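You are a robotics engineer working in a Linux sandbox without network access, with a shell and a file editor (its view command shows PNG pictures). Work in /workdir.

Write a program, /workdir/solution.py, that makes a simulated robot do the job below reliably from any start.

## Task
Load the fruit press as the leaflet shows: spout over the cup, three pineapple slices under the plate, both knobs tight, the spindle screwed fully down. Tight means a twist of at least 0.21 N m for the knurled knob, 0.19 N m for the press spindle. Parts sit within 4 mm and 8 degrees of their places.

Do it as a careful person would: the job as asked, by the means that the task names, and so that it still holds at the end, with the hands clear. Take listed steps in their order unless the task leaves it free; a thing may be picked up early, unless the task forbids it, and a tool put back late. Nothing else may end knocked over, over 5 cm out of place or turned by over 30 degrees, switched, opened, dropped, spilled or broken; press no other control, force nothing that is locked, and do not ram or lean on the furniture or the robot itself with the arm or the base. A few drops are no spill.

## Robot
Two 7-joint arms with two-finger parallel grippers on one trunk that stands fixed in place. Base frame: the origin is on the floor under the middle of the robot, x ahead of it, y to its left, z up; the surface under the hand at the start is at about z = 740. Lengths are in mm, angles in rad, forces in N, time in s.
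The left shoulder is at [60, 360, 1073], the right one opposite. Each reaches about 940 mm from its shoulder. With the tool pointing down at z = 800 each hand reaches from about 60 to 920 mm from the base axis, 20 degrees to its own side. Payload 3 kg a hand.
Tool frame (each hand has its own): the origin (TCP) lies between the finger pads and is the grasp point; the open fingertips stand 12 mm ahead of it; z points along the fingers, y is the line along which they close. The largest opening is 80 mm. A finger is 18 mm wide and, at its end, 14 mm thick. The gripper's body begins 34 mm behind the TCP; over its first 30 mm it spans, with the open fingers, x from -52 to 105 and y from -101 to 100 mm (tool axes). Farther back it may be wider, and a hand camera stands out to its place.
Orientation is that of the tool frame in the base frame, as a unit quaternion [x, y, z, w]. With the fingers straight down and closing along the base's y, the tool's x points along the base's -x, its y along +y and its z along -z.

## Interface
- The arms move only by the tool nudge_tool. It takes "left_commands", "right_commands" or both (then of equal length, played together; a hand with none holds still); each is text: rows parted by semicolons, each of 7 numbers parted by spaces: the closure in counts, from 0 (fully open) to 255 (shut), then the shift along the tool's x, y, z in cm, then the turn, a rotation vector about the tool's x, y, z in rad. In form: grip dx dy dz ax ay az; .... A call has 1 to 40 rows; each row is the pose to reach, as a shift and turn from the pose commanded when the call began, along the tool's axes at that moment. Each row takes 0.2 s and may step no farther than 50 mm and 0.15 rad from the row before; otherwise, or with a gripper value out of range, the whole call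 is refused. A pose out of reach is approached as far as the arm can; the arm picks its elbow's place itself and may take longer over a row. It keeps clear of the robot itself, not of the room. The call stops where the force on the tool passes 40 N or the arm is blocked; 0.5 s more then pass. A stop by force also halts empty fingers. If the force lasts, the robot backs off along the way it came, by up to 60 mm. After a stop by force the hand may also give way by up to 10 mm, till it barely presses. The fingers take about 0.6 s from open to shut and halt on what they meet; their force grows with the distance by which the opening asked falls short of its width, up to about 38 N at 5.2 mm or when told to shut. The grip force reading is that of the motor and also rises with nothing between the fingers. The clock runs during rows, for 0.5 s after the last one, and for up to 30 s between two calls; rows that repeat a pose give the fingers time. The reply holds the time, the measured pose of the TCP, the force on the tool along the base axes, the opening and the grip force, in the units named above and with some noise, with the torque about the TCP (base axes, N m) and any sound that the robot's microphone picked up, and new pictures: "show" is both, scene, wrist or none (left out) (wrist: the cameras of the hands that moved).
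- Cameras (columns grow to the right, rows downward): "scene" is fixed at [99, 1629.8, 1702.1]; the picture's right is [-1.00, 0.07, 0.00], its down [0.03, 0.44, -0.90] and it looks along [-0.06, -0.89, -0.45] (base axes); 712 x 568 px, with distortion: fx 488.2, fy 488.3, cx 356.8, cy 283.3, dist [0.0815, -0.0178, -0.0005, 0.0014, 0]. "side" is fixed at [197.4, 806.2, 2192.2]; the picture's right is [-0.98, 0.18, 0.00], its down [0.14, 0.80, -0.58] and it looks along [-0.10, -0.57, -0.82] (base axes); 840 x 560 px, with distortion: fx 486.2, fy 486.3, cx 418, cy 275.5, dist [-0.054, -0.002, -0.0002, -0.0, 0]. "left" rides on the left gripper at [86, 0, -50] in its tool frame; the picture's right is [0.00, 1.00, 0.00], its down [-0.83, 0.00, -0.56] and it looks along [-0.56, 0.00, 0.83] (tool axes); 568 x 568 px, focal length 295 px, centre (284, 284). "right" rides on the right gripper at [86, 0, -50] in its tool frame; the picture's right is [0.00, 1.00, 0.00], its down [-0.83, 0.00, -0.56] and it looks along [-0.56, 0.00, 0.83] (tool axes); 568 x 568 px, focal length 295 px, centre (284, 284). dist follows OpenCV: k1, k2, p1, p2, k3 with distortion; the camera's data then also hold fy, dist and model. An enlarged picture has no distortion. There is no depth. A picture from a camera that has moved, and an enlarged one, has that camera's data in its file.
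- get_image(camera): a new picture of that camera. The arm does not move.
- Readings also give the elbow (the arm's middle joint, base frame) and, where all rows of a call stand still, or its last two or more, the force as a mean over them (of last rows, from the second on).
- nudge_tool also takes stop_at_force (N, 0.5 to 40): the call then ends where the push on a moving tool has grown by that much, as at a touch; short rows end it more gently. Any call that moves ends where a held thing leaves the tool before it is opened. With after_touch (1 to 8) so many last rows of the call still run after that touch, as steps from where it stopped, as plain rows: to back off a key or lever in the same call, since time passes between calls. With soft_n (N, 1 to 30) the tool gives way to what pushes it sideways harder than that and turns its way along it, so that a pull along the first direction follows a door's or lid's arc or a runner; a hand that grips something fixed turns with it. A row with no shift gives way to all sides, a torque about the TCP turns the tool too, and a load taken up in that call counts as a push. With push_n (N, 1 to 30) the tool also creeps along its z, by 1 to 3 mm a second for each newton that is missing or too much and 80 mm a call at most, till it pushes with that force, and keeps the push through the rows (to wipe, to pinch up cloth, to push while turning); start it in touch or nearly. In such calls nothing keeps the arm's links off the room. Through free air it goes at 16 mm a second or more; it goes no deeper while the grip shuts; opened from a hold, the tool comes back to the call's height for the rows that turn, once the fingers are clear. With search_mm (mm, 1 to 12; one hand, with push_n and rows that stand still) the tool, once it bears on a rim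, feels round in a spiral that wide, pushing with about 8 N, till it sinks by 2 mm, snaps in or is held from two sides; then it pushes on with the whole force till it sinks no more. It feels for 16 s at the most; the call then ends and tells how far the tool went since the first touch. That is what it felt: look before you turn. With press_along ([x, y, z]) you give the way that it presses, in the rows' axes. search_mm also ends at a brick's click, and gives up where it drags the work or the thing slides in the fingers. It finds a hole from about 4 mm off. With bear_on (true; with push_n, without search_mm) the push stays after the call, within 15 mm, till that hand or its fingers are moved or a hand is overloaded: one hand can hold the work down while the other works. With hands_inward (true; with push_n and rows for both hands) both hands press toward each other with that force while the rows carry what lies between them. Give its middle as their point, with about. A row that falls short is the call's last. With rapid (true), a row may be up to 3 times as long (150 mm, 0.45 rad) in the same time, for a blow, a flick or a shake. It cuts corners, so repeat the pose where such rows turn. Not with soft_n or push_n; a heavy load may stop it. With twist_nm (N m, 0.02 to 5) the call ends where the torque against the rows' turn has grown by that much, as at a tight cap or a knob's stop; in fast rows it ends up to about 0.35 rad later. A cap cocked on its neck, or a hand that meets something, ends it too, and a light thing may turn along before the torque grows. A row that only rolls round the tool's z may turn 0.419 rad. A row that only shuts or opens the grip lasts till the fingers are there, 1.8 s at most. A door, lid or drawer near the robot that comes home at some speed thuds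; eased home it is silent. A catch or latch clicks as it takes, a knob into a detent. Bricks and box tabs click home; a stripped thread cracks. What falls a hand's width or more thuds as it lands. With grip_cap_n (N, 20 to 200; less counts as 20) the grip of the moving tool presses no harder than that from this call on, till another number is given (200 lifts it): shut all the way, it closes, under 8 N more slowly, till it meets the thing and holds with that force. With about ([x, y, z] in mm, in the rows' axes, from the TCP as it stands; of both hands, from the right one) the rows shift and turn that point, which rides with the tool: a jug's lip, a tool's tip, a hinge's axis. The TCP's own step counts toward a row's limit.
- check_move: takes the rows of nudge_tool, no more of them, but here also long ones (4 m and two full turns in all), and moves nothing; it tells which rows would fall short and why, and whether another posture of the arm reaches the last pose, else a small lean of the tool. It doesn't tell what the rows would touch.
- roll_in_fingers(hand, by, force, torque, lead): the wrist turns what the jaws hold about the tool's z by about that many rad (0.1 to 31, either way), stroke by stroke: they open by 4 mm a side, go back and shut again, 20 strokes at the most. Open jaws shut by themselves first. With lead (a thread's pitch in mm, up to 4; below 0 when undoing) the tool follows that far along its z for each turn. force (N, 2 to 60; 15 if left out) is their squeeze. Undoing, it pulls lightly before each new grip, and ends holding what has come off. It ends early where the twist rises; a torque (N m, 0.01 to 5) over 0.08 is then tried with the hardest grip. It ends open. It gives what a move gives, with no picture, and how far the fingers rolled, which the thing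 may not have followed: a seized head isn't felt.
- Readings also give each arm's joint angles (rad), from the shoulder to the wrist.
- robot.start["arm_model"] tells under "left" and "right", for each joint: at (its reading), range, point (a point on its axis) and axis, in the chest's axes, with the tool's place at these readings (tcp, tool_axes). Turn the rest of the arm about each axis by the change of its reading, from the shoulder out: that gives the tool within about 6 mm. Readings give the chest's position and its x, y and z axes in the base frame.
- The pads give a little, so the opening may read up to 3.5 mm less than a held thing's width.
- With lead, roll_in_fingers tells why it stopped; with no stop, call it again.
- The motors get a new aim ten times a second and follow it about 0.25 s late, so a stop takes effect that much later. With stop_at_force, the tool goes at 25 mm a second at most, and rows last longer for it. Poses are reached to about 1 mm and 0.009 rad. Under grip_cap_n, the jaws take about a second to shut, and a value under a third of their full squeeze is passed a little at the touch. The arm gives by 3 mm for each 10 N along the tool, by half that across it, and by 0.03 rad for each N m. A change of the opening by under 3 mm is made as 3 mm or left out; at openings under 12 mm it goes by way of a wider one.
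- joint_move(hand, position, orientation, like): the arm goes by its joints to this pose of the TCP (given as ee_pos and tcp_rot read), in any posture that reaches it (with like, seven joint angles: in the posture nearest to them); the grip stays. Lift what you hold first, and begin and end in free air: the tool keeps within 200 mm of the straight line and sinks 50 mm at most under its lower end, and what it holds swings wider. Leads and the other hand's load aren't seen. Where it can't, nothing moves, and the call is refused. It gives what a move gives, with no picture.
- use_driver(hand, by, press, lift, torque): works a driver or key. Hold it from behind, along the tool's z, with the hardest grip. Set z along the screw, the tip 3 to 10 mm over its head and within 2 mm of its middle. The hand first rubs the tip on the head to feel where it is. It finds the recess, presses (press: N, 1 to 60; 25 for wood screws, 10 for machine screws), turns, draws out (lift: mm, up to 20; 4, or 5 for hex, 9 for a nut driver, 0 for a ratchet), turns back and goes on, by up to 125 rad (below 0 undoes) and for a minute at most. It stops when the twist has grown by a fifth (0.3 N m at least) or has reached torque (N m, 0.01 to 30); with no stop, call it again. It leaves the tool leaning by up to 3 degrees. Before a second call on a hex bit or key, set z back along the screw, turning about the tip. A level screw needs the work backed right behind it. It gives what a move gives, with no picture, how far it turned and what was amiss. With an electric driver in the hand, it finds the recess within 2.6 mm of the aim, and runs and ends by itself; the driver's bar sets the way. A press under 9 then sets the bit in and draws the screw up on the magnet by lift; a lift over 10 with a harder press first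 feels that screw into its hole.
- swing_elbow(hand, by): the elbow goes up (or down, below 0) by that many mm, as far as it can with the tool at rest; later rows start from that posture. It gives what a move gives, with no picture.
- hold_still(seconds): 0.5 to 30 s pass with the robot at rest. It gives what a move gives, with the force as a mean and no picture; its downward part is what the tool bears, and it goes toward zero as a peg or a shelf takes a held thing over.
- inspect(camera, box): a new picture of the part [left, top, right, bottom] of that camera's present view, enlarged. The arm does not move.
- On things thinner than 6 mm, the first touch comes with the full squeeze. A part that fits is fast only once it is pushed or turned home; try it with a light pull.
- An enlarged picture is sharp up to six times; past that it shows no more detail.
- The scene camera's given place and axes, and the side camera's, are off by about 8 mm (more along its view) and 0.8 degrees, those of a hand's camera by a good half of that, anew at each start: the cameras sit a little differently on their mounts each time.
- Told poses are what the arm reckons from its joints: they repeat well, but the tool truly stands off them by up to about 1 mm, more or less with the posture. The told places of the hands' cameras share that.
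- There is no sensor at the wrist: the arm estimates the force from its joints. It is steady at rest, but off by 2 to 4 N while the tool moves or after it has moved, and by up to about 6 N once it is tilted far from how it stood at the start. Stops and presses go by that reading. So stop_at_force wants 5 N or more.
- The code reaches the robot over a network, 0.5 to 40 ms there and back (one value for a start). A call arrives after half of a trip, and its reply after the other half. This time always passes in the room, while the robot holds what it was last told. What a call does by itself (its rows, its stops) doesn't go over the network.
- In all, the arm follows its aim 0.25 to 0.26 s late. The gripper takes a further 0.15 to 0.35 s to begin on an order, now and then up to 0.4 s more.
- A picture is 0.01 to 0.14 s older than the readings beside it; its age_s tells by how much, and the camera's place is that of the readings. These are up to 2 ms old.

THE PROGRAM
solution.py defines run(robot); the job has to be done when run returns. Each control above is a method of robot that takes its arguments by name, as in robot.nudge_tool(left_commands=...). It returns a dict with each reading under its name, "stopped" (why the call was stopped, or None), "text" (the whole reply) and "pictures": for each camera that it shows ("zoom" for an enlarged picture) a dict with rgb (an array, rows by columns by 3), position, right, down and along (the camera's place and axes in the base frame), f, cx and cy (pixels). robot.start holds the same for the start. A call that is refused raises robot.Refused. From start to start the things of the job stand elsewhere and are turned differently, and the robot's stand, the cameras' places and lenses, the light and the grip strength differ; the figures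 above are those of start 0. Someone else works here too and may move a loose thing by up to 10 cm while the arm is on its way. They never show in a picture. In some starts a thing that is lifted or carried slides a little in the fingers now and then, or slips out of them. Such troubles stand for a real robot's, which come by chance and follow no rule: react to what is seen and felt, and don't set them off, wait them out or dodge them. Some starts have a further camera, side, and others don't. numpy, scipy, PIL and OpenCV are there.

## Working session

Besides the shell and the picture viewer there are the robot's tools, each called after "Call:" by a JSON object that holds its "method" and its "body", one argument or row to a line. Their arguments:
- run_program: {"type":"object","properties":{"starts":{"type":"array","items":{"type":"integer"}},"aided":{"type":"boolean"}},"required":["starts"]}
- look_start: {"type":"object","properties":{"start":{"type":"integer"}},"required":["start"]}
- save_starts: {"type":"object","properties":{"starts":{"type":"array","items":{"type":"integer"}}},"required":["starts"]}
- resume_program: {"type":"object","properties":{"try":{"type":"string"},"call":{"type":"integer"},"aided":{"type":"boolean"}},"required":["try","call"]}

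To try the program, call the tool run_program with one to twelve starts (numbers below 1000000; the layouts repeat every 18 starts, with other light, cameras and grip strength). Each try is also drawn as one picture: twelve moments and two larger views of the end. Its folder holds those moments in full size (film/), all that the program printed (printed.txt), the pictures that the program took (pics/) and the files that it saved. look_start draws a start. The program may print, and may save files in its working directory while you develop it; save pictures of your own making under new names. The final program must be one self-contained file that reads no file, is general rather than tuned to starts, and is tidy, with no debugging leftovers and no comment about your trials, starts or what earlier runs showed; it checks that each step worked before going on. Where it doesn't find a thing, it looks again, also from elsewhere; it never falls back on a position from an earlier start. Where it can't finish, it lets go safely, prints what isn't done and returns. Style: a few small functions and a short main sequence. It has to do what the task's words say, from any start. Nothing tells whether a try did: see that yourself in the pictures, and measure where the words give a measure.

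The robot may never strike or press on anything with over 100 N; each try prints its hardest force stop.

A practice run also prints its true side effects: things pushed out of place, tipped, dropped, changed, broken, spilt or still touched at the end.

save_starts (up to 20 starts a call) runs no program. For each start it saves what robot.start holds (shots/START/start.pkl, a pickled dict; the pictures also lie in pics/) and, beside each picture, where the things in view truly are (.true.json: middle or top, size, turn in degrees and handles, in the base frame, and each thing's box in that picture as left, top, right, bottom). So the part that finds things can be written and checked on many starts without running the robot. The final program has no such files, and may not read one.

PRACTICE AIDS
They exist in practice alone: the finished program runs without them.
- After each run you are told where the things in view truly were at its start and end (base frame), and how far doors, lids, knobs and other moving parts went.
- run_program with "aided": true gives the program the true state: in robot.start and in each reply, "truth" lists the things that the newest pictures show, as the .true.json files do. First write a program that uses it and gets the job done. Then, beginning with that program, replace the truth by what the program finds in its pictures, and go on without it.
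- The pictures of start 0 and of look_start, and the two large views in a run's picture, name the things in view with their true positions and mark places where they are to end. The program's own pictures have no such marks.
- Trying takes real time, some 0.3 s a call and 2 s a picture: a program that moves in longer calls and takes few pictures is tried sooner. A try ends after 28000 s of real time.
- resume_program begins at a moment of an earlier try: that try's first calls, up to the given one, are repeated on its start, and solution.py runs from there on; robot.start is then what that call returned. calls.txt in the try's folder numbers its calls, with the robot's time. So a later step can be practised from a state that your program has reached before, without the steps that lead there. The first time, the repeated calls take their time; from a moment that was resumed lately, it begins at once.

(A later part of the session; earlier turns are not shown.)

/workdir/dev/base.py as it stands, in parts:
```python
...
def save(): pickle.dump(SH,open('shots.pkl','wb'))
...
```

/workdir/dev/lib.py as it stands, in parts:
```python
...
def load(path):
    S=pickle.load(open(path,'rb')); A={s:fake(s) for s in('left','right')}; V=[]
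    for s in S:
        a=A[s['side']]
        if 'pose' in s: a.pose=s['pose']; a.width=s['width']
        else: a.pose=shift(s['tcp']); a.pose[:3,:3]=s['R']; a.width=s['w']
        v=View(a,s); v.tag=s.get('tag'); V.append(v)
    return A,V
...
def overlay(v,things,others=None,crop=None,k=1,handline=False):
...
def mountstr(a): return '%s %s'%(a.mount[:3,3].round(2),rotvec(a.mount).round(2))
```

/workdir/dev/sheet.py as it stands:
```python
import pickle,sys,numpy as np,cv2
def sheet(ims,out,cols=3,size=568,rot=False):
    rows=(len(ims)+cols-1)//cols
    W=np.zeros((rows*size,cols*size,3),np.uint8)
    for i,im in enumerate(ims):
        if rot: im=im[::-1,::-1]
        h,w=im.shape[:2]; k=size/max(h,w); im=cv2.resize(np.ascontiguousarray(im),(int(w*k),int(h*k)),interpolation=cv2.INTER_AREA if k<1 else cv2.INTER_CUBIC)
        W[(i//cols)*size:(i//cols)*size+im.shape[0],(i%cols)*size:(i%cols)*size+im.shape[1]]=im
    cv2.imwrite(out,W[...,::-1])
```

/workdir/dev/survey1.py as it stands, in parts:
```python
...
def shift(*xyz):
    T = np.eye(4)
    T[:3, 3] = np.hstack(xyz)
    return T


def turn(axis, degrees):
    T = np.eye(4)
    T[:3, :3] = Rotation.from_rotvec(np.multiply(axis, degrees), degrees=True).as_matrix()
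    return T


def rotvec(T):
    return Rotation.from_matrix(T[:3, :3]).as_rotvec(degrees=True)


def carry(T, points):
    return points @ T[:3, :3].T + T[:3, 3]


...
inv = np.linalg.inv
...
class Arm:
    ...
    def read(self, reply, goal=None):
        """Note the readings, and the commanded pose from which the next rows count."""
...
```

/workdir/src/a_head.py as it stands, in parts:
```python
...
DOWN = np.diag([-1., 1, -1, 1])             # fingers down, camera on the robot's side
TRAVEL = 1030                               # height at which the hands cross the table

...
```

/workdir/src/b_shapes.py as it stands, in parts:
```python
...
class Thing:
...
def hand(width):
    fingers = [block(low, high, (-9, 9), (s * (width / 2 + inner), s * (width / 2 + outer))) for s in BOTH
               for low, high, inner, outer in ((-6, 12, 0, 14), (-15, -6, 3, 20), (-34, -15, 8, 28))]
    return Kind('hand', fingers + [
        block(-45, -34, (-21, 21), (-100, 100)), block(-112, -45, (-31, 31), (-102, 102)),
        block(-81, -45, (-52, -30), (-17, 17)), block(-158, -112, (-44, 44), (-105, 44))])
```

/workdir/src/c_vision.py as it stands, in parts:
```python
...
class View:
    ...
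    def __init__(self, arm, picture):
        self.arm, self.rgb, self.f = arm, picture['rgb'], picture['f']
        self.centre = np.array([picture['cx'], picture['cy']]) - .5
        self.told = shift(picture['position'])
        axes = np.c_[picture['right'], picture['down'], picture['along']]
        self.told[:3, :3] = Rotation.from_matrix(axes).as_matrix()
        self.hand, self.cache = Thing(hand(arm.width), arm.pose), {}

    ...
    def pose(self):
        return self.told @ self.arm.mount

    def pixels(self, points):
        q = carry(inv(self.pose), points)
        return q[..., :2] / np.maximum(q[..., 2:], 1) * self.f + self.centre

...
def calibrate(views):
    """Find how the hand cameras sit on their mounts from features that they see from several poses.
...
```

View /workdir/pics/o.png

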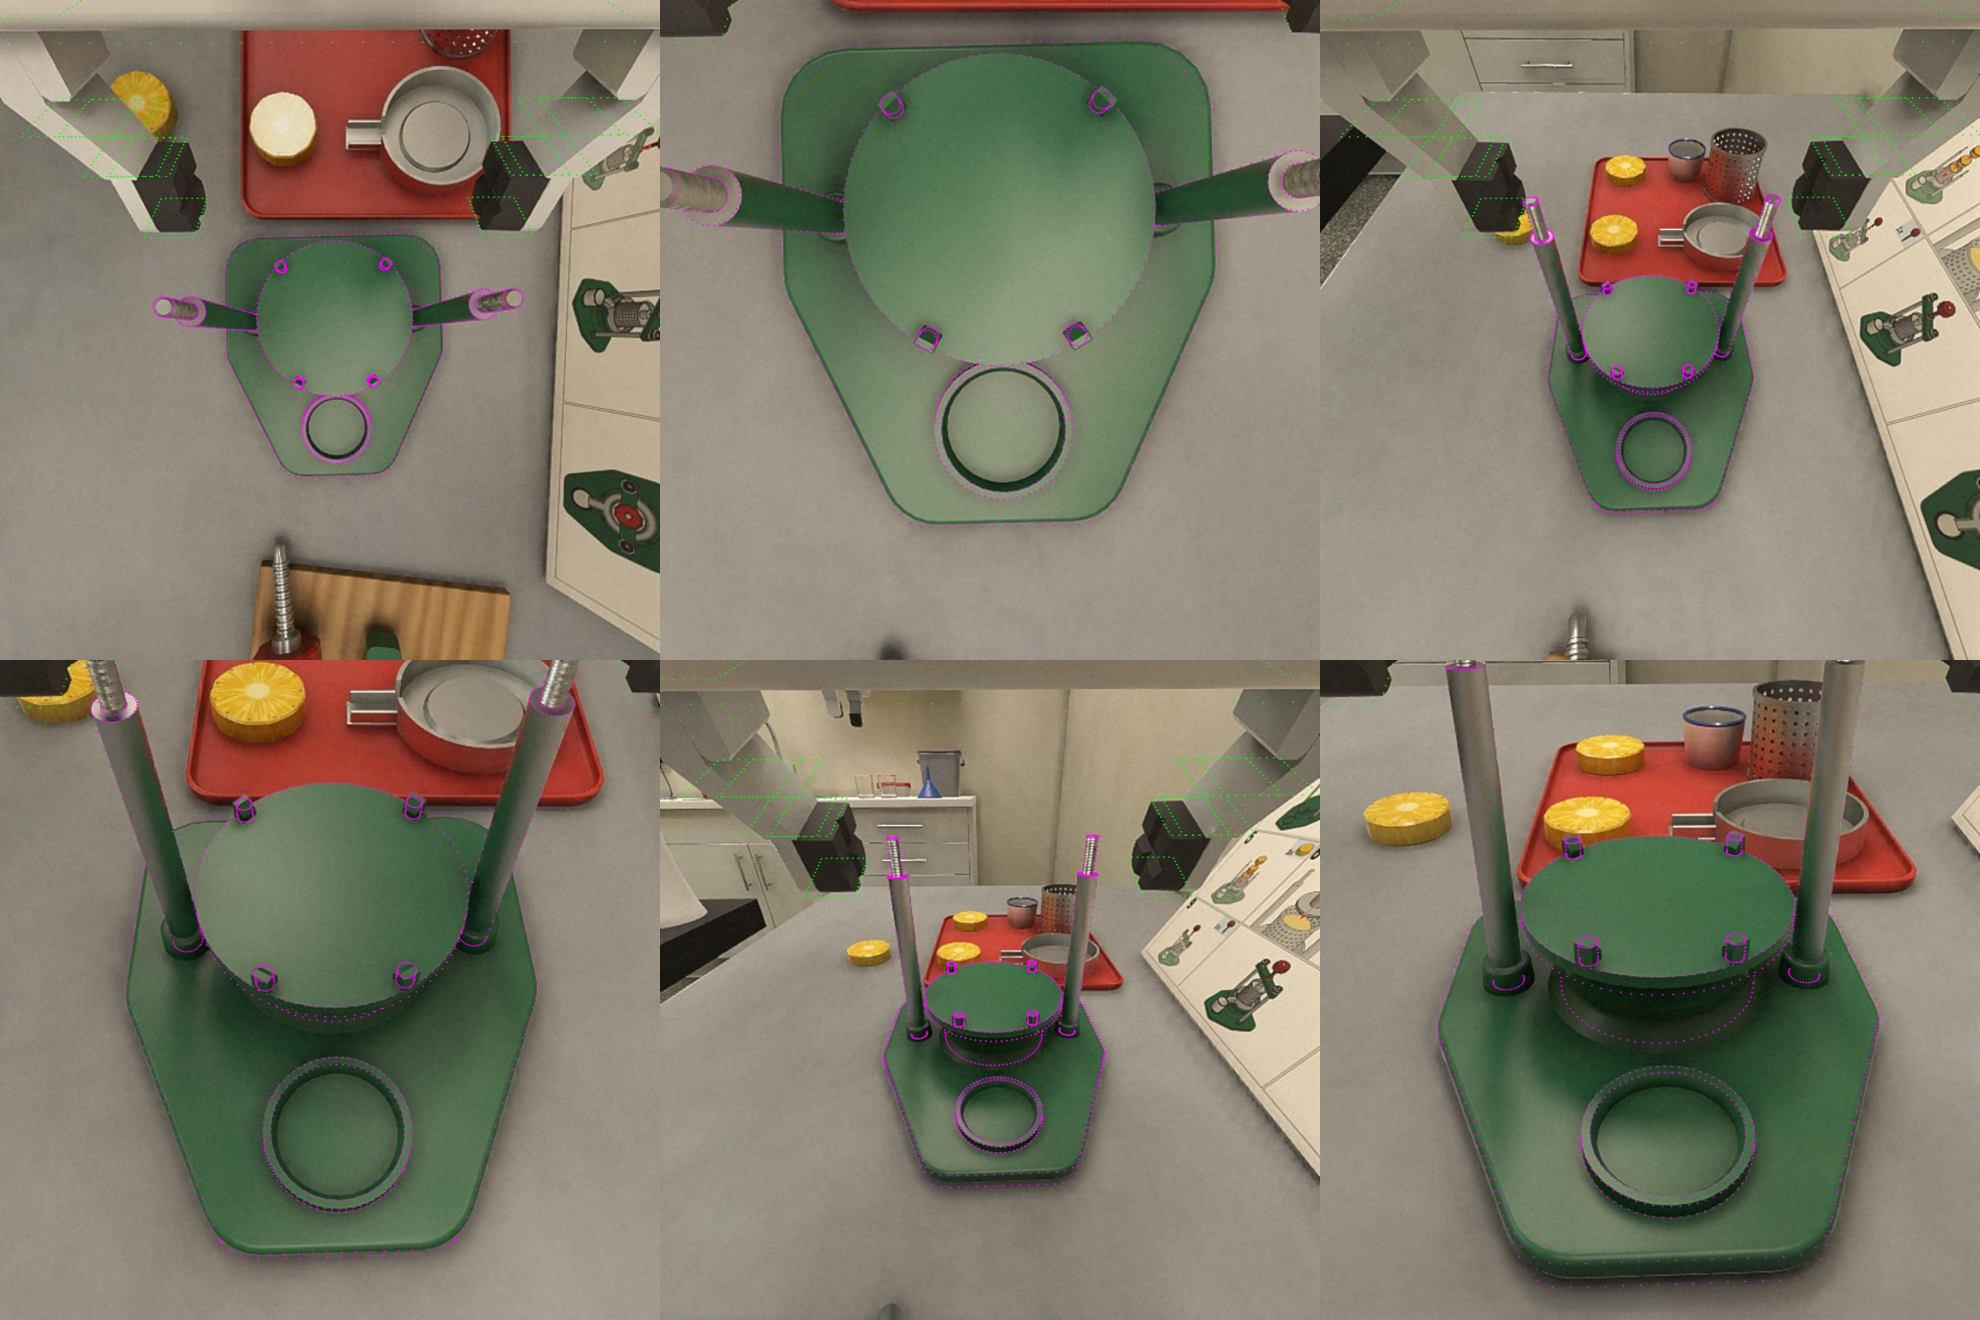

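```bash
cd /workdir/dev && cat > d3.py <<'E'
from lib import *
A,V=load('runs/003_start0/shots.pkl')
A['right'].mount=shift(2.73,2.54,0)@turn(np.array([-.433,-.043,.234]),1)
A['left'].mount=shift(1.35,-3.35,3.0)@turn(np.array([.323,-.596,.654]),1)
def mk(k,x,y,z,yaw=0,t=0): return Thing(k,shift(x,y,z)@turn(Z,yaw)@turn(Y,t))
def tag(*t): return [v for v in V if v.tag in t]
E
cat > t4.py <<'E'
from d3 import *
ims=[]
for th,tg in((mk(CUP,725,305,744),'cup'),(mk(SLEEVE,785,265,744),'sleeve'),(mk(PAN,761.5,157,744,-90),'pan'),(mk(SLICE,502,183,740),'slice')):
    vs=tag(tg); print(tg,fit(th,vs,[]),th.pose[:3,3],rotvec(th.pose))
    ims+=[overlay(v,[th],k=2,crop=(carry(th.pose,th.kind.middle),th.kind.size*1.1)) for v in vs]
sheet(ims,'pics/o.png',cols=4,size=490,rot=True)
E
python3 t4.py
```

```text
cup 0.7862147734867265 [724.89 305.   743.99] [-1.5   0.74 -0.39]
sleeve 0.6692237701716542 [785.18 265.91 744.57] [-0.17 -0.33  1.45]
pan 0.6803408860122478 [762.58 158.16 744.09] [ -0.23   0.04 -90.03]
slice 0.8461468585858799 [503.11 183.98 739.03] [ 1.22 -1.21  0.85]
```

View /workdir/pics/o.png

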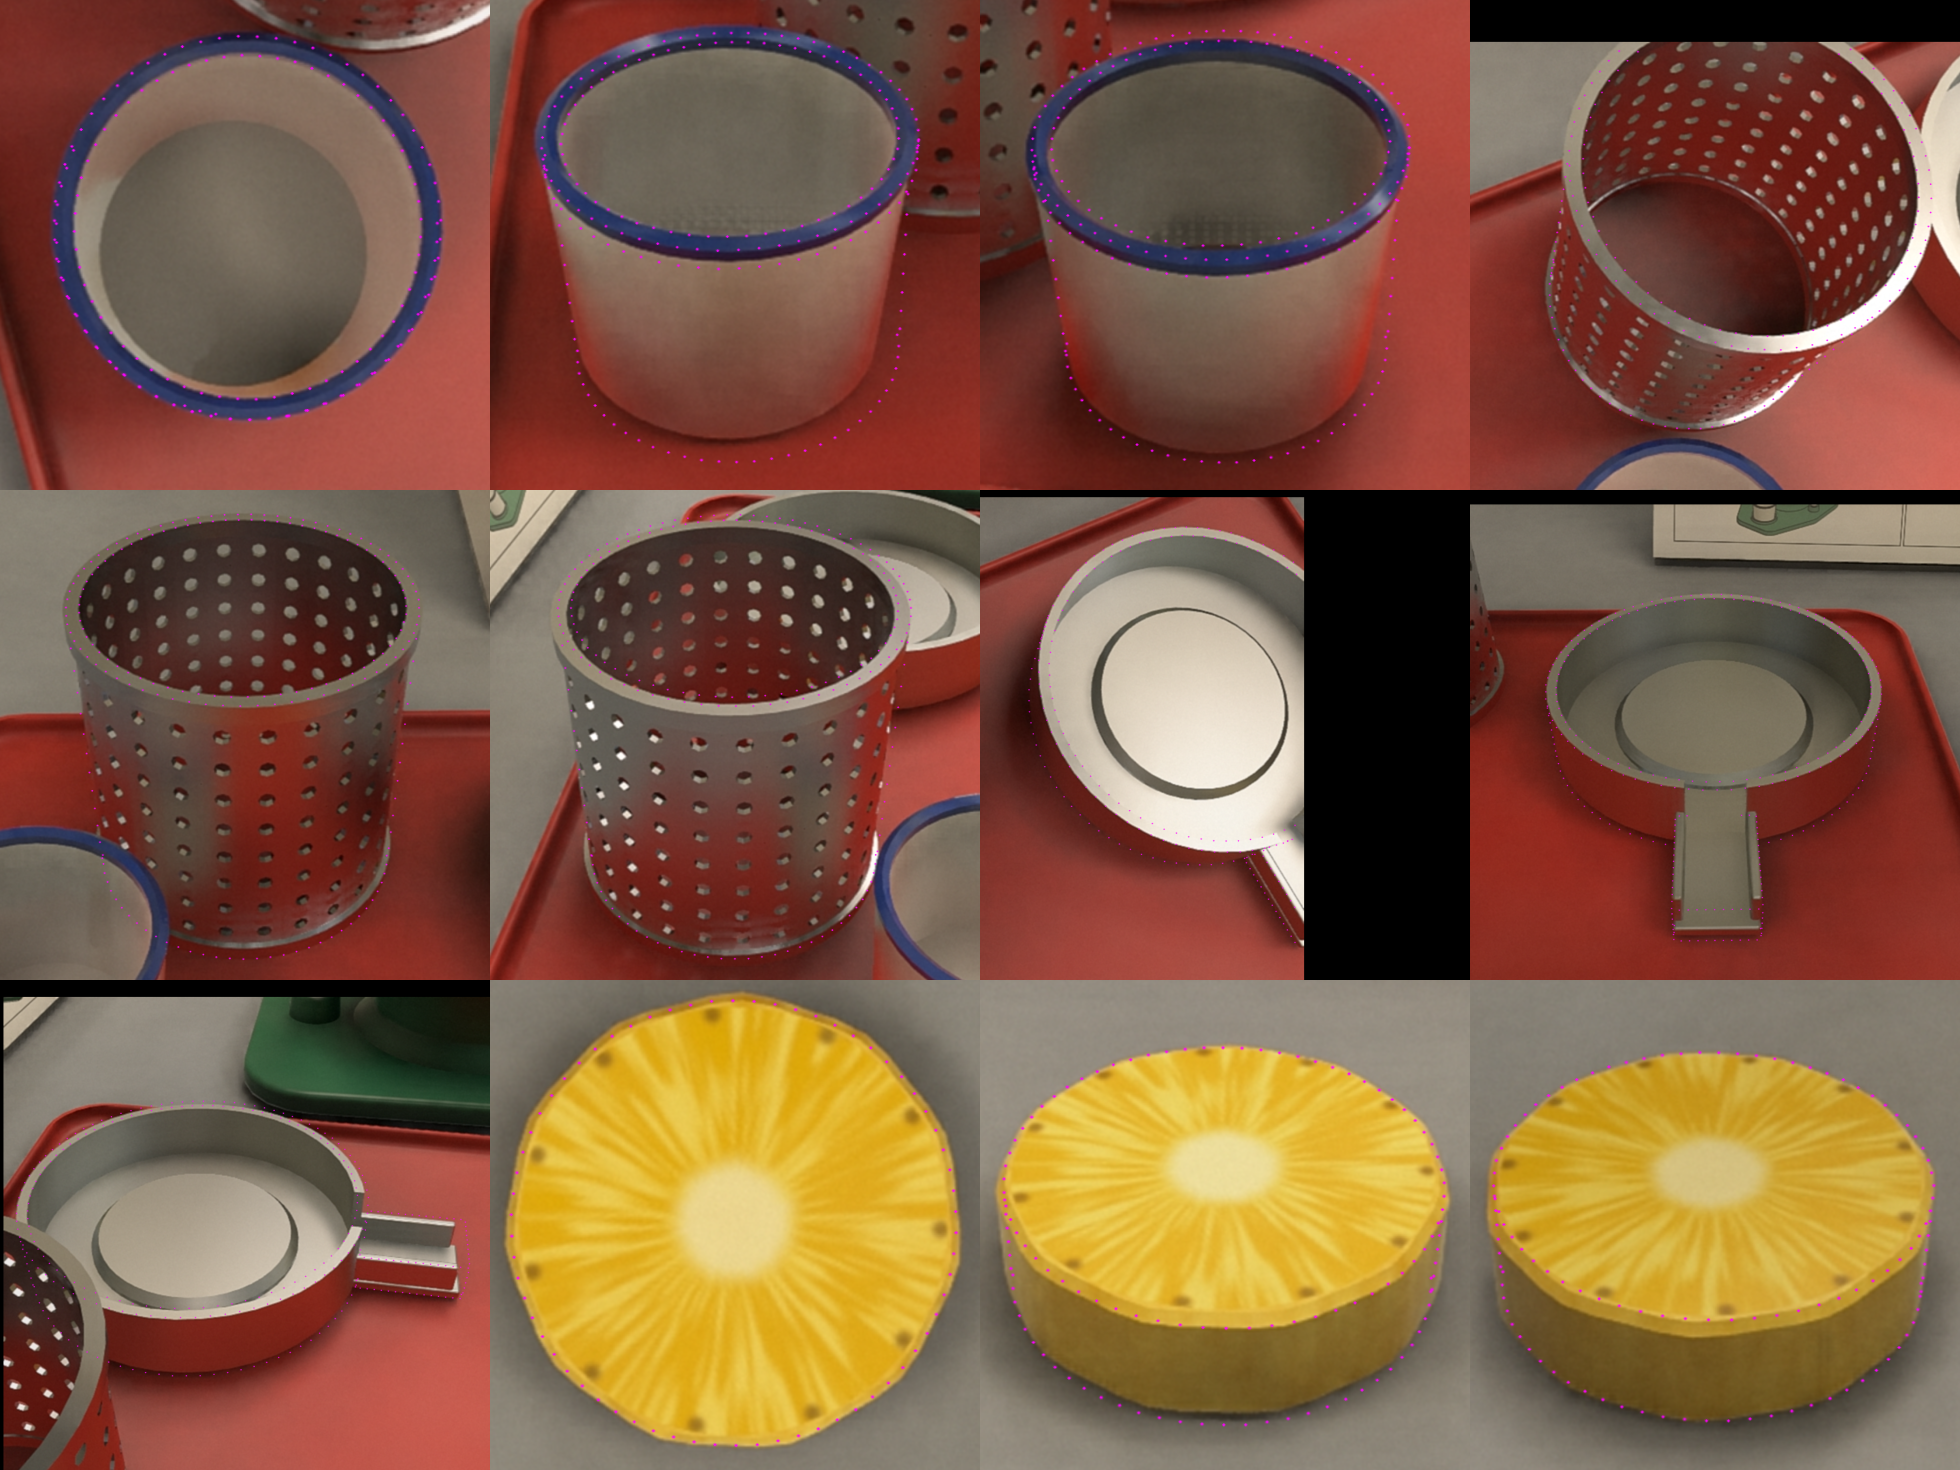

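```bash
cd /workdir/dev && cat > t5.py <<'E'
from d3 import *
ims=[overlay(v,[],k=2,handline=True) for v in (V[0],V[1],V[58],V[59],V[60],V[61])]
for v in (V[0],V[1],V[58],V[59],V[60],V[61]): print(v.hand.kind.points[:,1].max(), (inv(v.hand.pose)@v.told)[:3].round(3).tolist(),v.centre)
sheet(ims,'pics/o.png',cols=3,size=660,rot=True)
import pickle
for n in range(0,36,3):
    st=pickle.load(open(f'shots/{n}/start.pkl','rb'))
    for s in('left','right'):
        p=st['pictures'][s]; T=shift(st[s+'_ee_pos']); T[:3,:3]=Rotation.from_quat(st[s+'_tcp_rot']).as_matrix()
        print(n,s,carry(inv(T),np.array(p['position'])).round(1),(np.array(p['along'])@T[:3,:3]).round(3),p['f'],p['cx'],p['cy'],p['rgb'].shape,st[s+'_width'])
E
python3 t5.py
```

```text
101.99845866686657 [[0.0, -0.827, -0.562, 85.8], [1.0, -0.0, 0.001, -0.6], [-0.001, -0.562, 0.827, -50.0]] [ 746.  -227.7]
101.99845866686657 [[0.0, -0.827, -0.562, 85.7], [1.0, -0.0, 0.001, -0.5], [-0.001, -0.562, 0.827, -49.9]] [-179.  -227.7]
101.99845866686657 [[0.0, -0.828, -0.561, 87.429], [1.0, -0.0, 0.001, 0.102], [-0.001, -0.561, 0.828, -50.275]] [283.5 283.5]
101.99845866686657 [[0.001, -0.827, -0.561, 87.54], [1.0, -0.0, 0.001, 0.1], [-0.001, -0.561, 0.827, -50.441]] [283.5 283.5]
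101.99845866686657 [[0.001, -0.828, -0.561, 87.54], [1.0, -0.0, 0.001, 0.1], [-0.001, -0.561, 0.828, -50.441]] [283.5 283.5]
101.99845866686657 [[0.001, -0.828, -0.561, 87.485], [1.0, -0.0, 0.001, 0.101], [-0.001, -0.561, 0.828, -50.358]] [283.5 283.5]
0 left [ 85.9   0.6 -49.3] [-0.56  0.    0.83] 295.4 284.0 284.0 (568, 568, 3) 79.9
0 right [ 85.8  -0.3 -49.9] [-0.56  0.    0.83] 295.4 284.0 284.0 (568, 568, 3) 79.9
3 left [ 85.9  -0.5 -48.9] [-0.56  0.    0.83] 295.4 284.0 284.0 (568, 568, 3) 79.9
3 right [ 86.8   0.1 -50. ] [-0.56  0.    0.83] 295.4 284.0 284.0 (568, 568, 3) 79.9
6 left [ 85.9   0.3 -49.5] [-0.56 -0.    0.83] 295.4 284.0 284.0 (568, 568, 3) 79.9
6 right [ 86.   -0.4 -50.2] [-0.56  0.    0.83] 295.4 284.0 284.0 (568, 568, 3) 79.9
9 left [ 85.7  -0.1 -49.2] [-0.56 -0.    0.83] 295.4 284.0 284.0 (568, 568, 3) 80.0
9 right [ 86.4  -0.4 -50.3] [-0.56  0.    0.83] 295.4 284.0 284.0 (568, 568, 3) 80.0
12 left [ 86.2  -0.2 -49.7] [-0.56  0.    0.83] 295.4 284.0 284.0 (568, 568, 3) 80.0
12 right [ 86.5   0.1 -50.1] [-0.56 -0.    0.83] 295.4 284.0 284.0 (568, 568, 3) 80.0
15 left [ 86.6   0.3 -49.4] [-0.56  0.    0.83] 295.4 284.0 284.0 (568, 568, 3) 80.0
15 right [ 85.8   0.1 -50.2] [-0.56  0.    0.83] 295.4 284.0 284.0 (568, 568, 3) 80.0
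18 left [ 86.1  -0.4 -49.7] [-0.56  0.    0.83] 295.4 284.0 284.0 (568, 568, 3) 80.0
18 right [ 86.6   0.2 -50.1] [-0.56 -0.    0.83] 295.4 284.0 284.0 (568, 568, 3) 80.0
21 left [ 86.7   0.6 -49. ] [-0.56 -0.    0.83] 295.4 284.0 284.0 (568, 568, 3) 80.0
21 right [ 85.9   0.4 -49.8] [-0.56  0.    0.83] 295.4 284.0 284.0 (568, 568, 3) 80.0
24 left [ 86.    0.5 -49.4] [-0.56  0.    0.83] 295.4 284.0 284.0 (568, 568, 3) 79.9
24 right [ 87.    0.  -49.4] [-0.56  0.    0.83] 295.4 284.0 284.0 (568, 568, 3) 79.9
27 left [ 86.    0.6 -48.8] [-0.56  0.    0.83] 295.4 284.0 284.0 (568, 568, 3) 79.9
27 right [ 86.   -0.1 -50.2] [-0.56  0.    0.83] 295.4 284.0 284.0 (568, 568, 3) 79.9
30 left [ 85.5   0.2 -49. ] [-0.56  0.    0.83] 295.4 284.0 284.0 (568, 568, 3) 80.0
30 right [ 86.3  -0.5 -50.2] [-0.56  0.    0.83] 295.4 284.0 284.0 (568, 568, 3) 80.0
33 left [ 85.9  -0.2 -49. ] [-0.56 -0.    0.83] 295.4 284.0 284.0 (568, 568, 3) 80.0
33 right [ 86.3   0.2 -50.3] [-0.56 -0.    0.83] 295.4 284.0 284.0 (568, 568, 3) 80.0
```

View /workdir/pics/o.png

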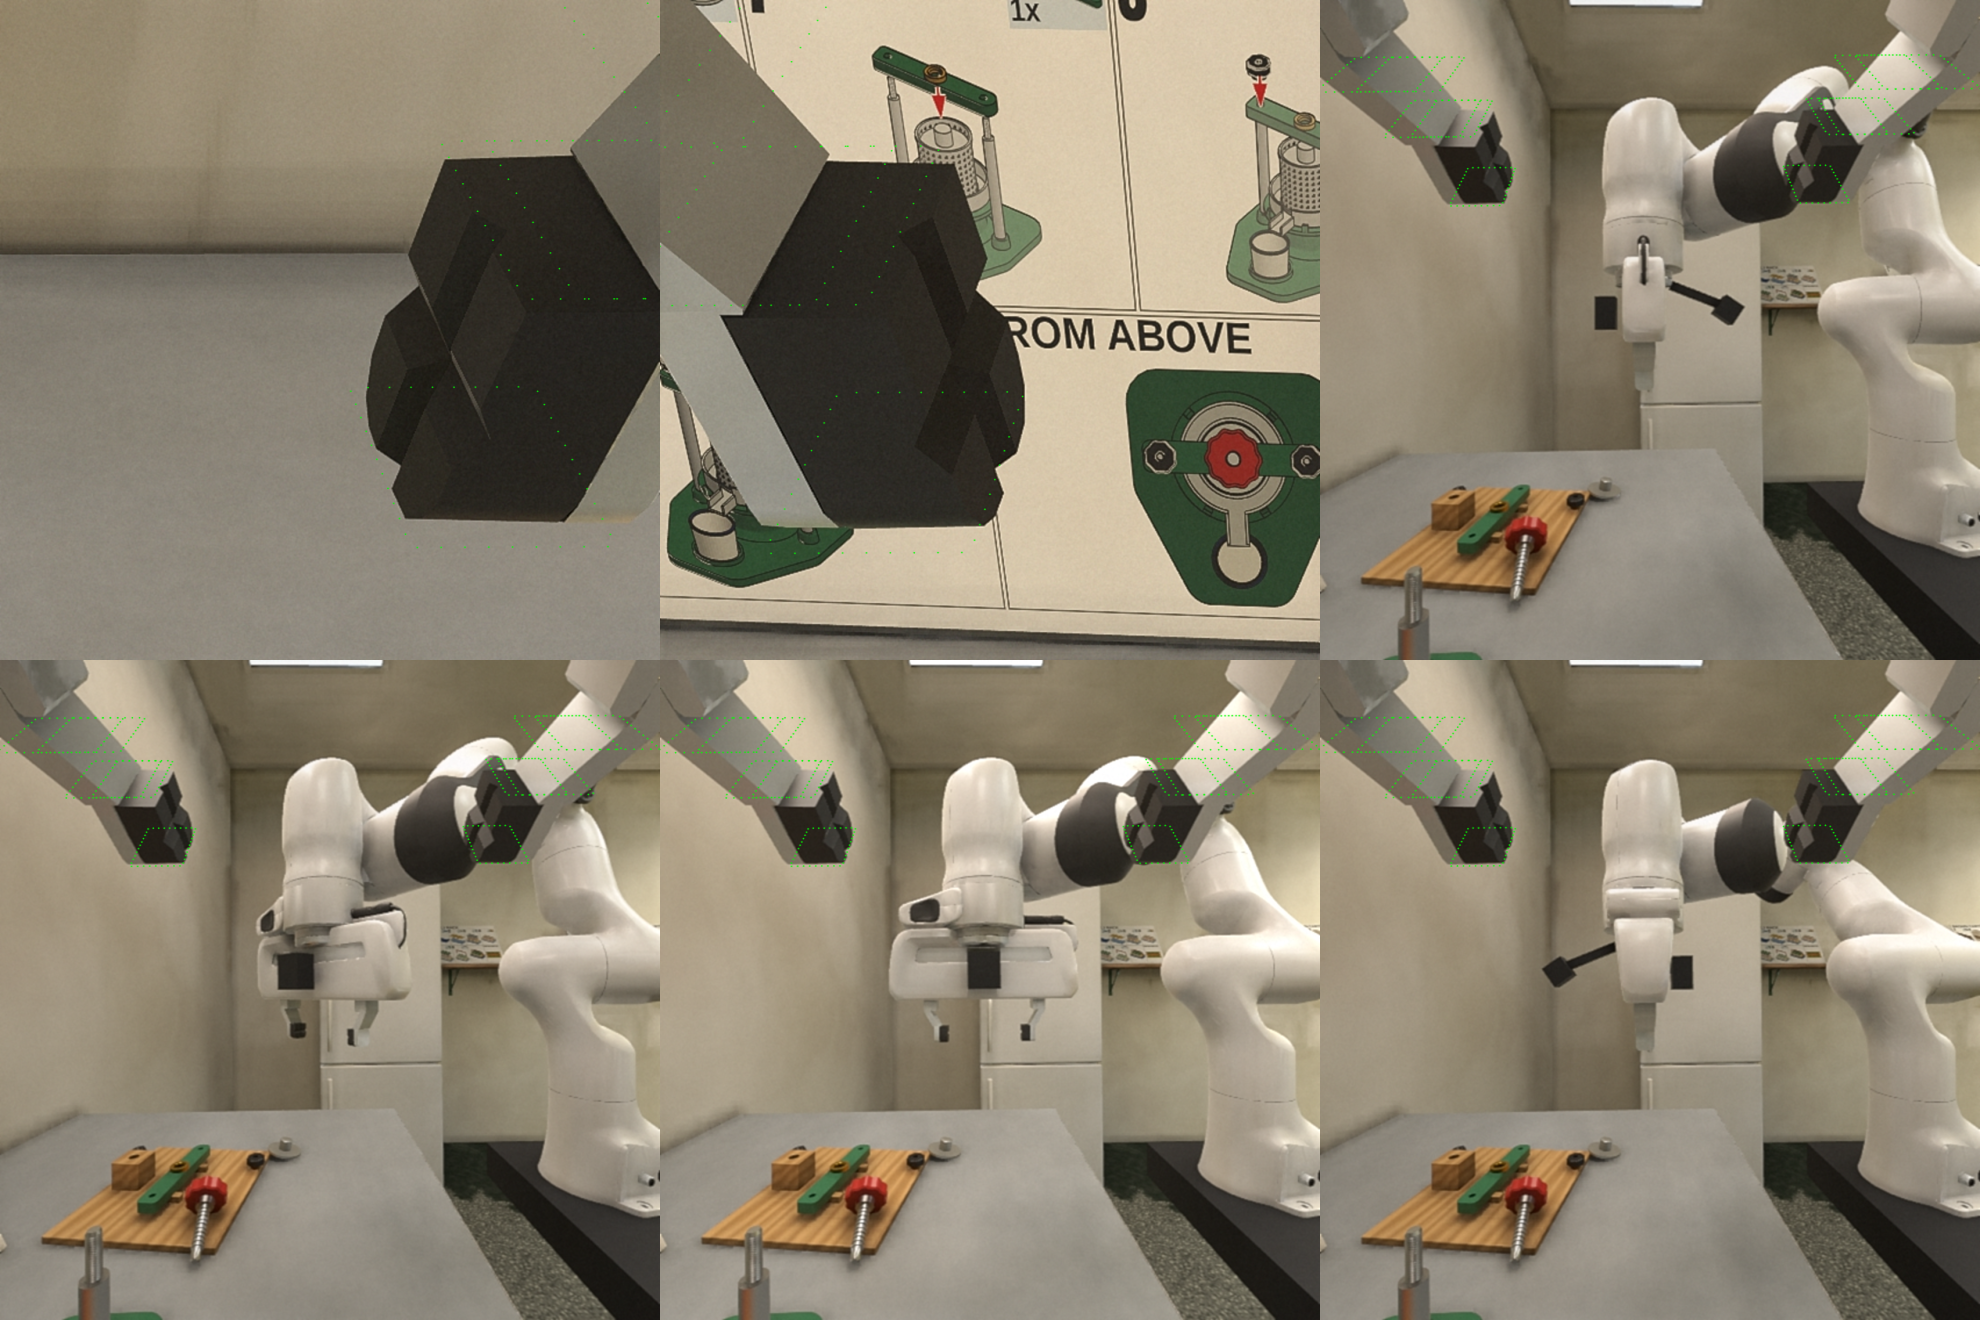

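```bash
cd /workdir/dev && cat > t6.py <<'E'
from lib import *
NOM=np.eye(4); a=np.arctan2(.5615,.8275); NOM[:3,:3]=np.c_[[0,1,0],[-np.cos(a),0,-np.sin(a)],[-np.sin(a),0,np.cos(a)]]; NOM[:3,3]=86,0,-50
import scipy.optimize as so
last={}
def ls(f,x,**k):
    r=so.least_squares(f,x,**k); last['r']=r; return r
import lib; lib.least_squares=ls
for n,f in enumerate(sorted(glob.glob('runs/01[45]_start*/shots.pkl'))[:6]):
    A,V=load(f)
    if n==0:
        for v in V: D=inv(v.hand.pose)@v.told; print(v.arm.side,D[:3,3],rotvec(inv(NOM)@D))
    out=[]
    for mode in (0,1):
        if mode:
            for v in V: v.told=v.hand.pose@NOM
        P=calibrate(V); r=last['r']; out.append('%d cost %.1f med %.3f %s'%(len(P),r.cost,np.median(abs(r.fun)),[mountstr(a) for a in A.values()]))
    print(f); print('\n'.join(out))
E
python3 t6.py
```

```text
left [ 85.56   0.3  -49.13] [-0.09 -0.12  0.04]
left [ 86.55   0.43 -49.38] [-0.06 -0.12  0.1 ]
left [ 85.27  -0.03 -49.84] [0.08 0.09 0.1 ]
left [ 85.11   0.64 -50.03] [ 0.02 -0.07  0.09]
left [ 86.28   0.64 -49.51] [-0.   -0.1   0.02]
left [ 86.07   0.08 -49.12] [-0.12 -0.06  0.02]
left [ 85.77   0.41 -49.62] [ 0.02 -0.02  0.03]
right [ 86.22  -0.58 -50.06] [-0.09 -0.03  0.06]
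right [ 86.17  -0.54 -50.42] [0.05 0.03 0.05]
right [ 85.54   0.28 -50.27] [-0.1  -0.1  -0.01]
right [ 85.74  -0.55 -50.55] [-0.04 -0.    0.02]
right [ 86.26  -0.03 -50.22] [ 0.04 -0.08  0.04]
right [ 86.48  -0.4  -50.24] [-0.01  0.08  0.09]
right [ 85.75   0.23 -49.99] [-0.03 -0.09  0.03]
runs/014_start1/shots.pkl
885 cost 2409.5 med 37.614 ['[-3.98 -3.32 -3.76] [ 0.13 -0.01 -0.2 ]', '[-4.95 -0.19 -5.25] [-0.43  0.29  0.02]']
919 cost 2405.5 med 37.671 ['[-3.22 -2.44 -4.27] [ 0.19 -0.11 -0.22]', '[-3.4   1.2  -6.67] [-0.34  0.11  0.11]']
runs/014_start14/shots.pkl
710 cost 1521.1 med 28.043 ['[ -2.06   0.02 -10.35] [ 0.23 -0.05 -0.25]', '[ 1.31 -0.51 -2.14] [-0.05 -0.19 -0.56]']
722 cost 1514.9 med 28.123 ['[-2.74 -0.09 -9.99] [ 0.25 -0.02 -0.16]', '[ 1.96 -0.03 -2.69] [-0.01 -0.28 -0.59]']
runs/014_start2/shots.pkl
1237 cost 2177.7 med 23.493 ['[-3.96 -0.56  0.31] [-0.32  0.03 -0.32]', '[-0.86 -4.18  8.69] [ 0.2  -0.16  0.06]']
1235 cost 2179.2 med 23.740 ['[-4.16 -1.35  0.43] [-0.52  0.05 -0.34]', '[-1.05 -3.88  8.12] [ 0.1  -0.09  0.05]']
runs/014_start5/shots.pkl
944 cost 2275.1 med 29.772 ['[-3.44  4.94  2.75] [-0.62 -0.17 -0.23]', '[0.35 0.03 3.35] [-0.08  0.18  0.44]']
974 cost 2275.1 med 29.625 ['[-3.77  6.3   2.34] [-0.47 -0.15 -0.17]', '[-0.1  -1.28  3.99] [-0.31  0.29  0.3 ]']
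runs/015_start0/shots.pkl
1128 cost 2465.0 med 29.998 ['[ 1.04 -2.63  1.29] [ 0.4  -0.58  0.56]', '[ 2.72  2.54 -0.87] [-0.45 -0.05  0.3 ]']
1131 cost 2472.1 med 29.873 ['[ 1.16 -3.05  3.07] [ 0.33 -0.61  0.52]', '[ 2.98  2.5  -0.57] [-0.53 -0.09  0.31]']
runs/015_start12/shots.pkl
1003 cost 2763.0 med 37.269 ['[-2.28  2.83 11.28] [ 0.84  0.03 -0.32]', '[-4.25 -4.32 -1.98] [-0.18 -0.06 -0.46]']
1014 cost 2761.4 med 37.161 ['[-2.69  4.08 10.9 ] [ 0.97  0.03 -0.32]', '[-3.61 -3.84 -4.66] [-0.22 -0.22 -0.41]']
```

```bash
cd /workdir/dev && cat > t7.py <<'E'
from lib import *
NOM=np.eye(4); a=np.arctan2(.5615,.8275); NOM[:3,:3]=np.c_[[0,1,0],[-np.cos(a),0,-np.sin(a)],[-np.sin(a),0,np.cos(a)]]; NOM[:3,3]=86,0,-50
import scipy.optimize as so
last={}
def ls(f,x,**k):
    r=so.least_squares(f,x,**k); last['r']=r; last['f']=f; return r
import lib; lib.least_squares=ls
L=[(a,b) for a in(-.5,0,.5,1,1.5) for b in (0,.5,1)]
tot=np.zeros(len(L))
for n,f in enumerate(sorted(glob.glob('runs/01[45]_start*/shots.pkl'))):
    A,V=load(f); P=calibrate(V); r=last['r']; F=last['f']; keep=abs(r.fun)<2.5; keep[-12:]=True
    T0=[v.told for v in V]; out=[]
    for a,b in L:
        for v,t in zip(V,T0):
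            N=v.hand.pose@NOM; D=inv(N)@t; v.told=N@shift(a*D[:3,3])@turn(rotvec(D),b)
        q=so.least_squares(lambda x:F(x)[keep],r.x,loss='cauchy',f_scale=.4); out.append(q.cost/keep.sum())
    tot+=out
print(np.array(L).T); print((tot/14*1000).reshape(5,3))
E
python3 t7.py; grep -n "inspect\|get_image" ../runs/006_start0/solution.py | head; sed -n 1,12p ../runs/006_start0/calls.txt | cut -c1-200
```

```text
[[-0.5 -0.5 -0.5  0.   0.   0.   0.5  0.5  0.5  1.   1.   1.   1.5  1.5  1.5]
 [ 0.   0.5  1.   0.   0.5  1.   0.   0.5  1.   0.   0.5  1.   0.   0.5  1. ]]
[[62.81 59.77 60.59]
 [62.15 58.65 59.1 ]
 [62.75 59.01 59.1 ]
 [64.74 61.66 62.  ]
 [67.5  63.88 63.3 ]]
31:    r=a.robot.get_image(camera=a.side) if box is None else a.robot.inspect(camera=a.side,box=box)
44:    r=a.robot.get_image(camera=a.side); out=[]
1 1.8 s nudge_tool
2 2.5 s nudge_tool
3 3.2 s nudge_tool
4 3.9 s nudge_tool
5 4.6 s nudge_tool
6 5.3 s nudge_tool
7 6.0 s nudge_tool
8 6.7 s nudge_tool
9 7.4 s nudge_tool
10 8.1 s nudge_tool
11 8.8 s nudge_tool
12 9.5 s nudge_tool
```

```bash
cd /workdir && python3 - <<'E'
import re
s=open('src/c_vision.py').read()
s=s.replace("self.told = shift(picture['position'])","self.told = shift(carry(arm.pose, CAMERA))")
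open('src/c_vision.py','w').write(s)
s=open('src/a_head.py').read()
s=s.replace("TRAVEL =","CAMERA = np.array([86., 0, -50])            # the hand camera's nominal place in the tool frame\nTRAVEL =")
open('src/a_head.py','w').write(s)
E
cd dev && cat > t8.py <<'E'
from lib import *
W=[];out={}
ys,zs=np.meshgrid(np.arange(-70,70,.1),np.arange(-25,20,.1))
P=np.dstack([0*ys+8.8,ys,zs])
for n,f in enumerate(sorted(glob.glob('runs/01[45]_start*/shots.pkl'))):
    A,V=load(f); pts=calibrate(V)
    pickle.dump(({s:a.mount for s,a in A.items()},pts),open(f.replace('shots','cal'),'wb'))
    for a in A.values():
        vs=[v for v in V if v.arm is a]; med=np.median([v.rgb for v in vs],0).astype(np.float32)
        px=np.mean([v.pixels(carry(v.hand.pose,P)) for v in vs],0).astype(np.float32)
        W.append(cv2.remap(med,px,None,cv2.INTER_CUBIC))
W=np.array(W); np.save('/tmp/W.npy',W)
sheet([np.clip(w,0,255).astype(np.uint8) for w in [W.mean(0),*W[:7]]],'/tmp/a.png',cols=2,size=1000)
im=cv2.imread('/tmp/a.png'); im=np.vstack([im[i*1000:i*1000+325] for i in range(4)]); cv2.imwrite('pics/o.png',im)
E
python3 t8.py
```

```text
(no output)
```

View /workdir/pics/o.png

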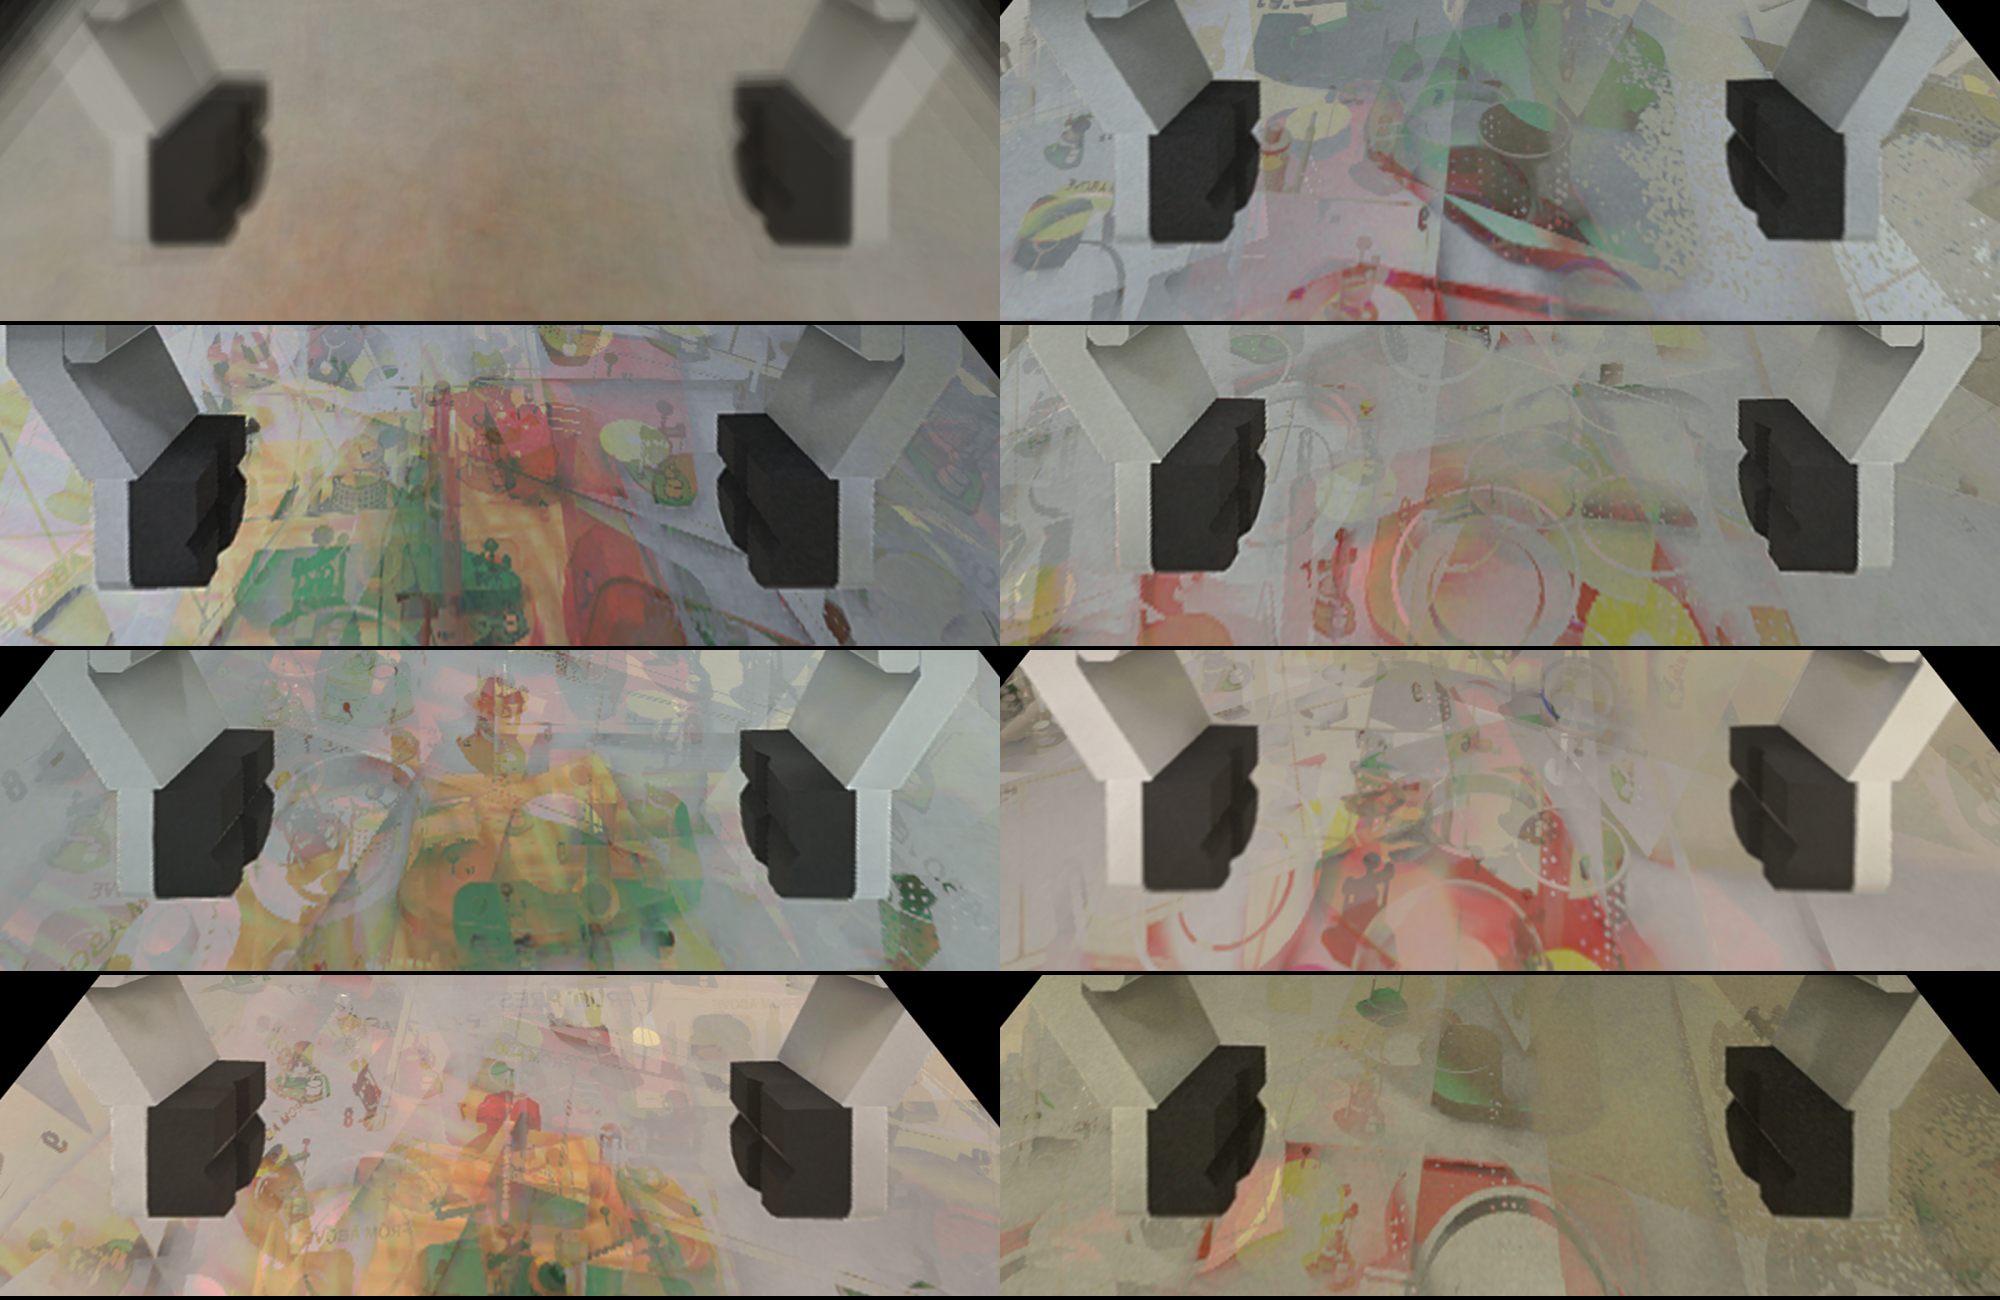

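```bash
cd /workdir/dev && cat > t9.py <<'E'
import numpy as np
W=np.load('/tmp/W.npy').mean(3)
ys,zs=np.arange(-70,70,.1),np.arange(-25,20,.1)
def edge(p,c,lo,hi):
    g=abs(np.gradient(p**.75)); m=(c>lo)&(c<hi); g=g*m; k=g.argmax(); s=slice(k-5,k+6); return (g[s]*c[s]).sum()/g[s].sum()
R=[]
for w in W:
    p=w[(zs>-2)&(zs<6)].mean(0); a,b=edge(p,ys,-53,-45),edge(p,ys,45,53)
    c=edge(w[:,(ys>a+1.5)&(ys<a+7)].mean(1),zs,5,14); d=edge(w[:,(ys<b-1.5)&(ys>b-7)].mean(1),zs,5,14)
    e=edge(w[:,(ys>a+11)&(ys<a+15)].mean(1),zs,-18,-10)
    R.append(((a+b)/2,(b-a)/2,(c+d)/2,c-d,e))
R=np.array(R); print(R.round(2)); print(R.mean(0),R.std(0))
E
python3 t9.py | tail -8
```

```text
 [-2.400e-01  4.918e+01  9.580e+00 -2.000e-02 -1.304e+01]
 [ 1.100e-01  4.920e+01  9.770e+00 -3.300e-01 -1.400e+01]
 [-1.400e-01  4.896e+01  9.760e+00  6.000e-02 -1.288e+01]
 [ 1.000e-01  4.927e+01  1.138e+01 -5.300e-01 -1.322e+01]
 [ 6.900e-01  4.893e+01  9.290e+00 -1.100e-01 -1.333e+01]
 [ 4.100e-01  4.911e+01  9.640e+00 -1.300e-01 -1.335e+01]]
[-1.46941344e-01  4.92018957e+01  9.58359505e+00 -4.40499695e-02
 -1.37958087e+01] [0.61179835 0.38198911 0.95321119 0.19468745 1.02190158]
```

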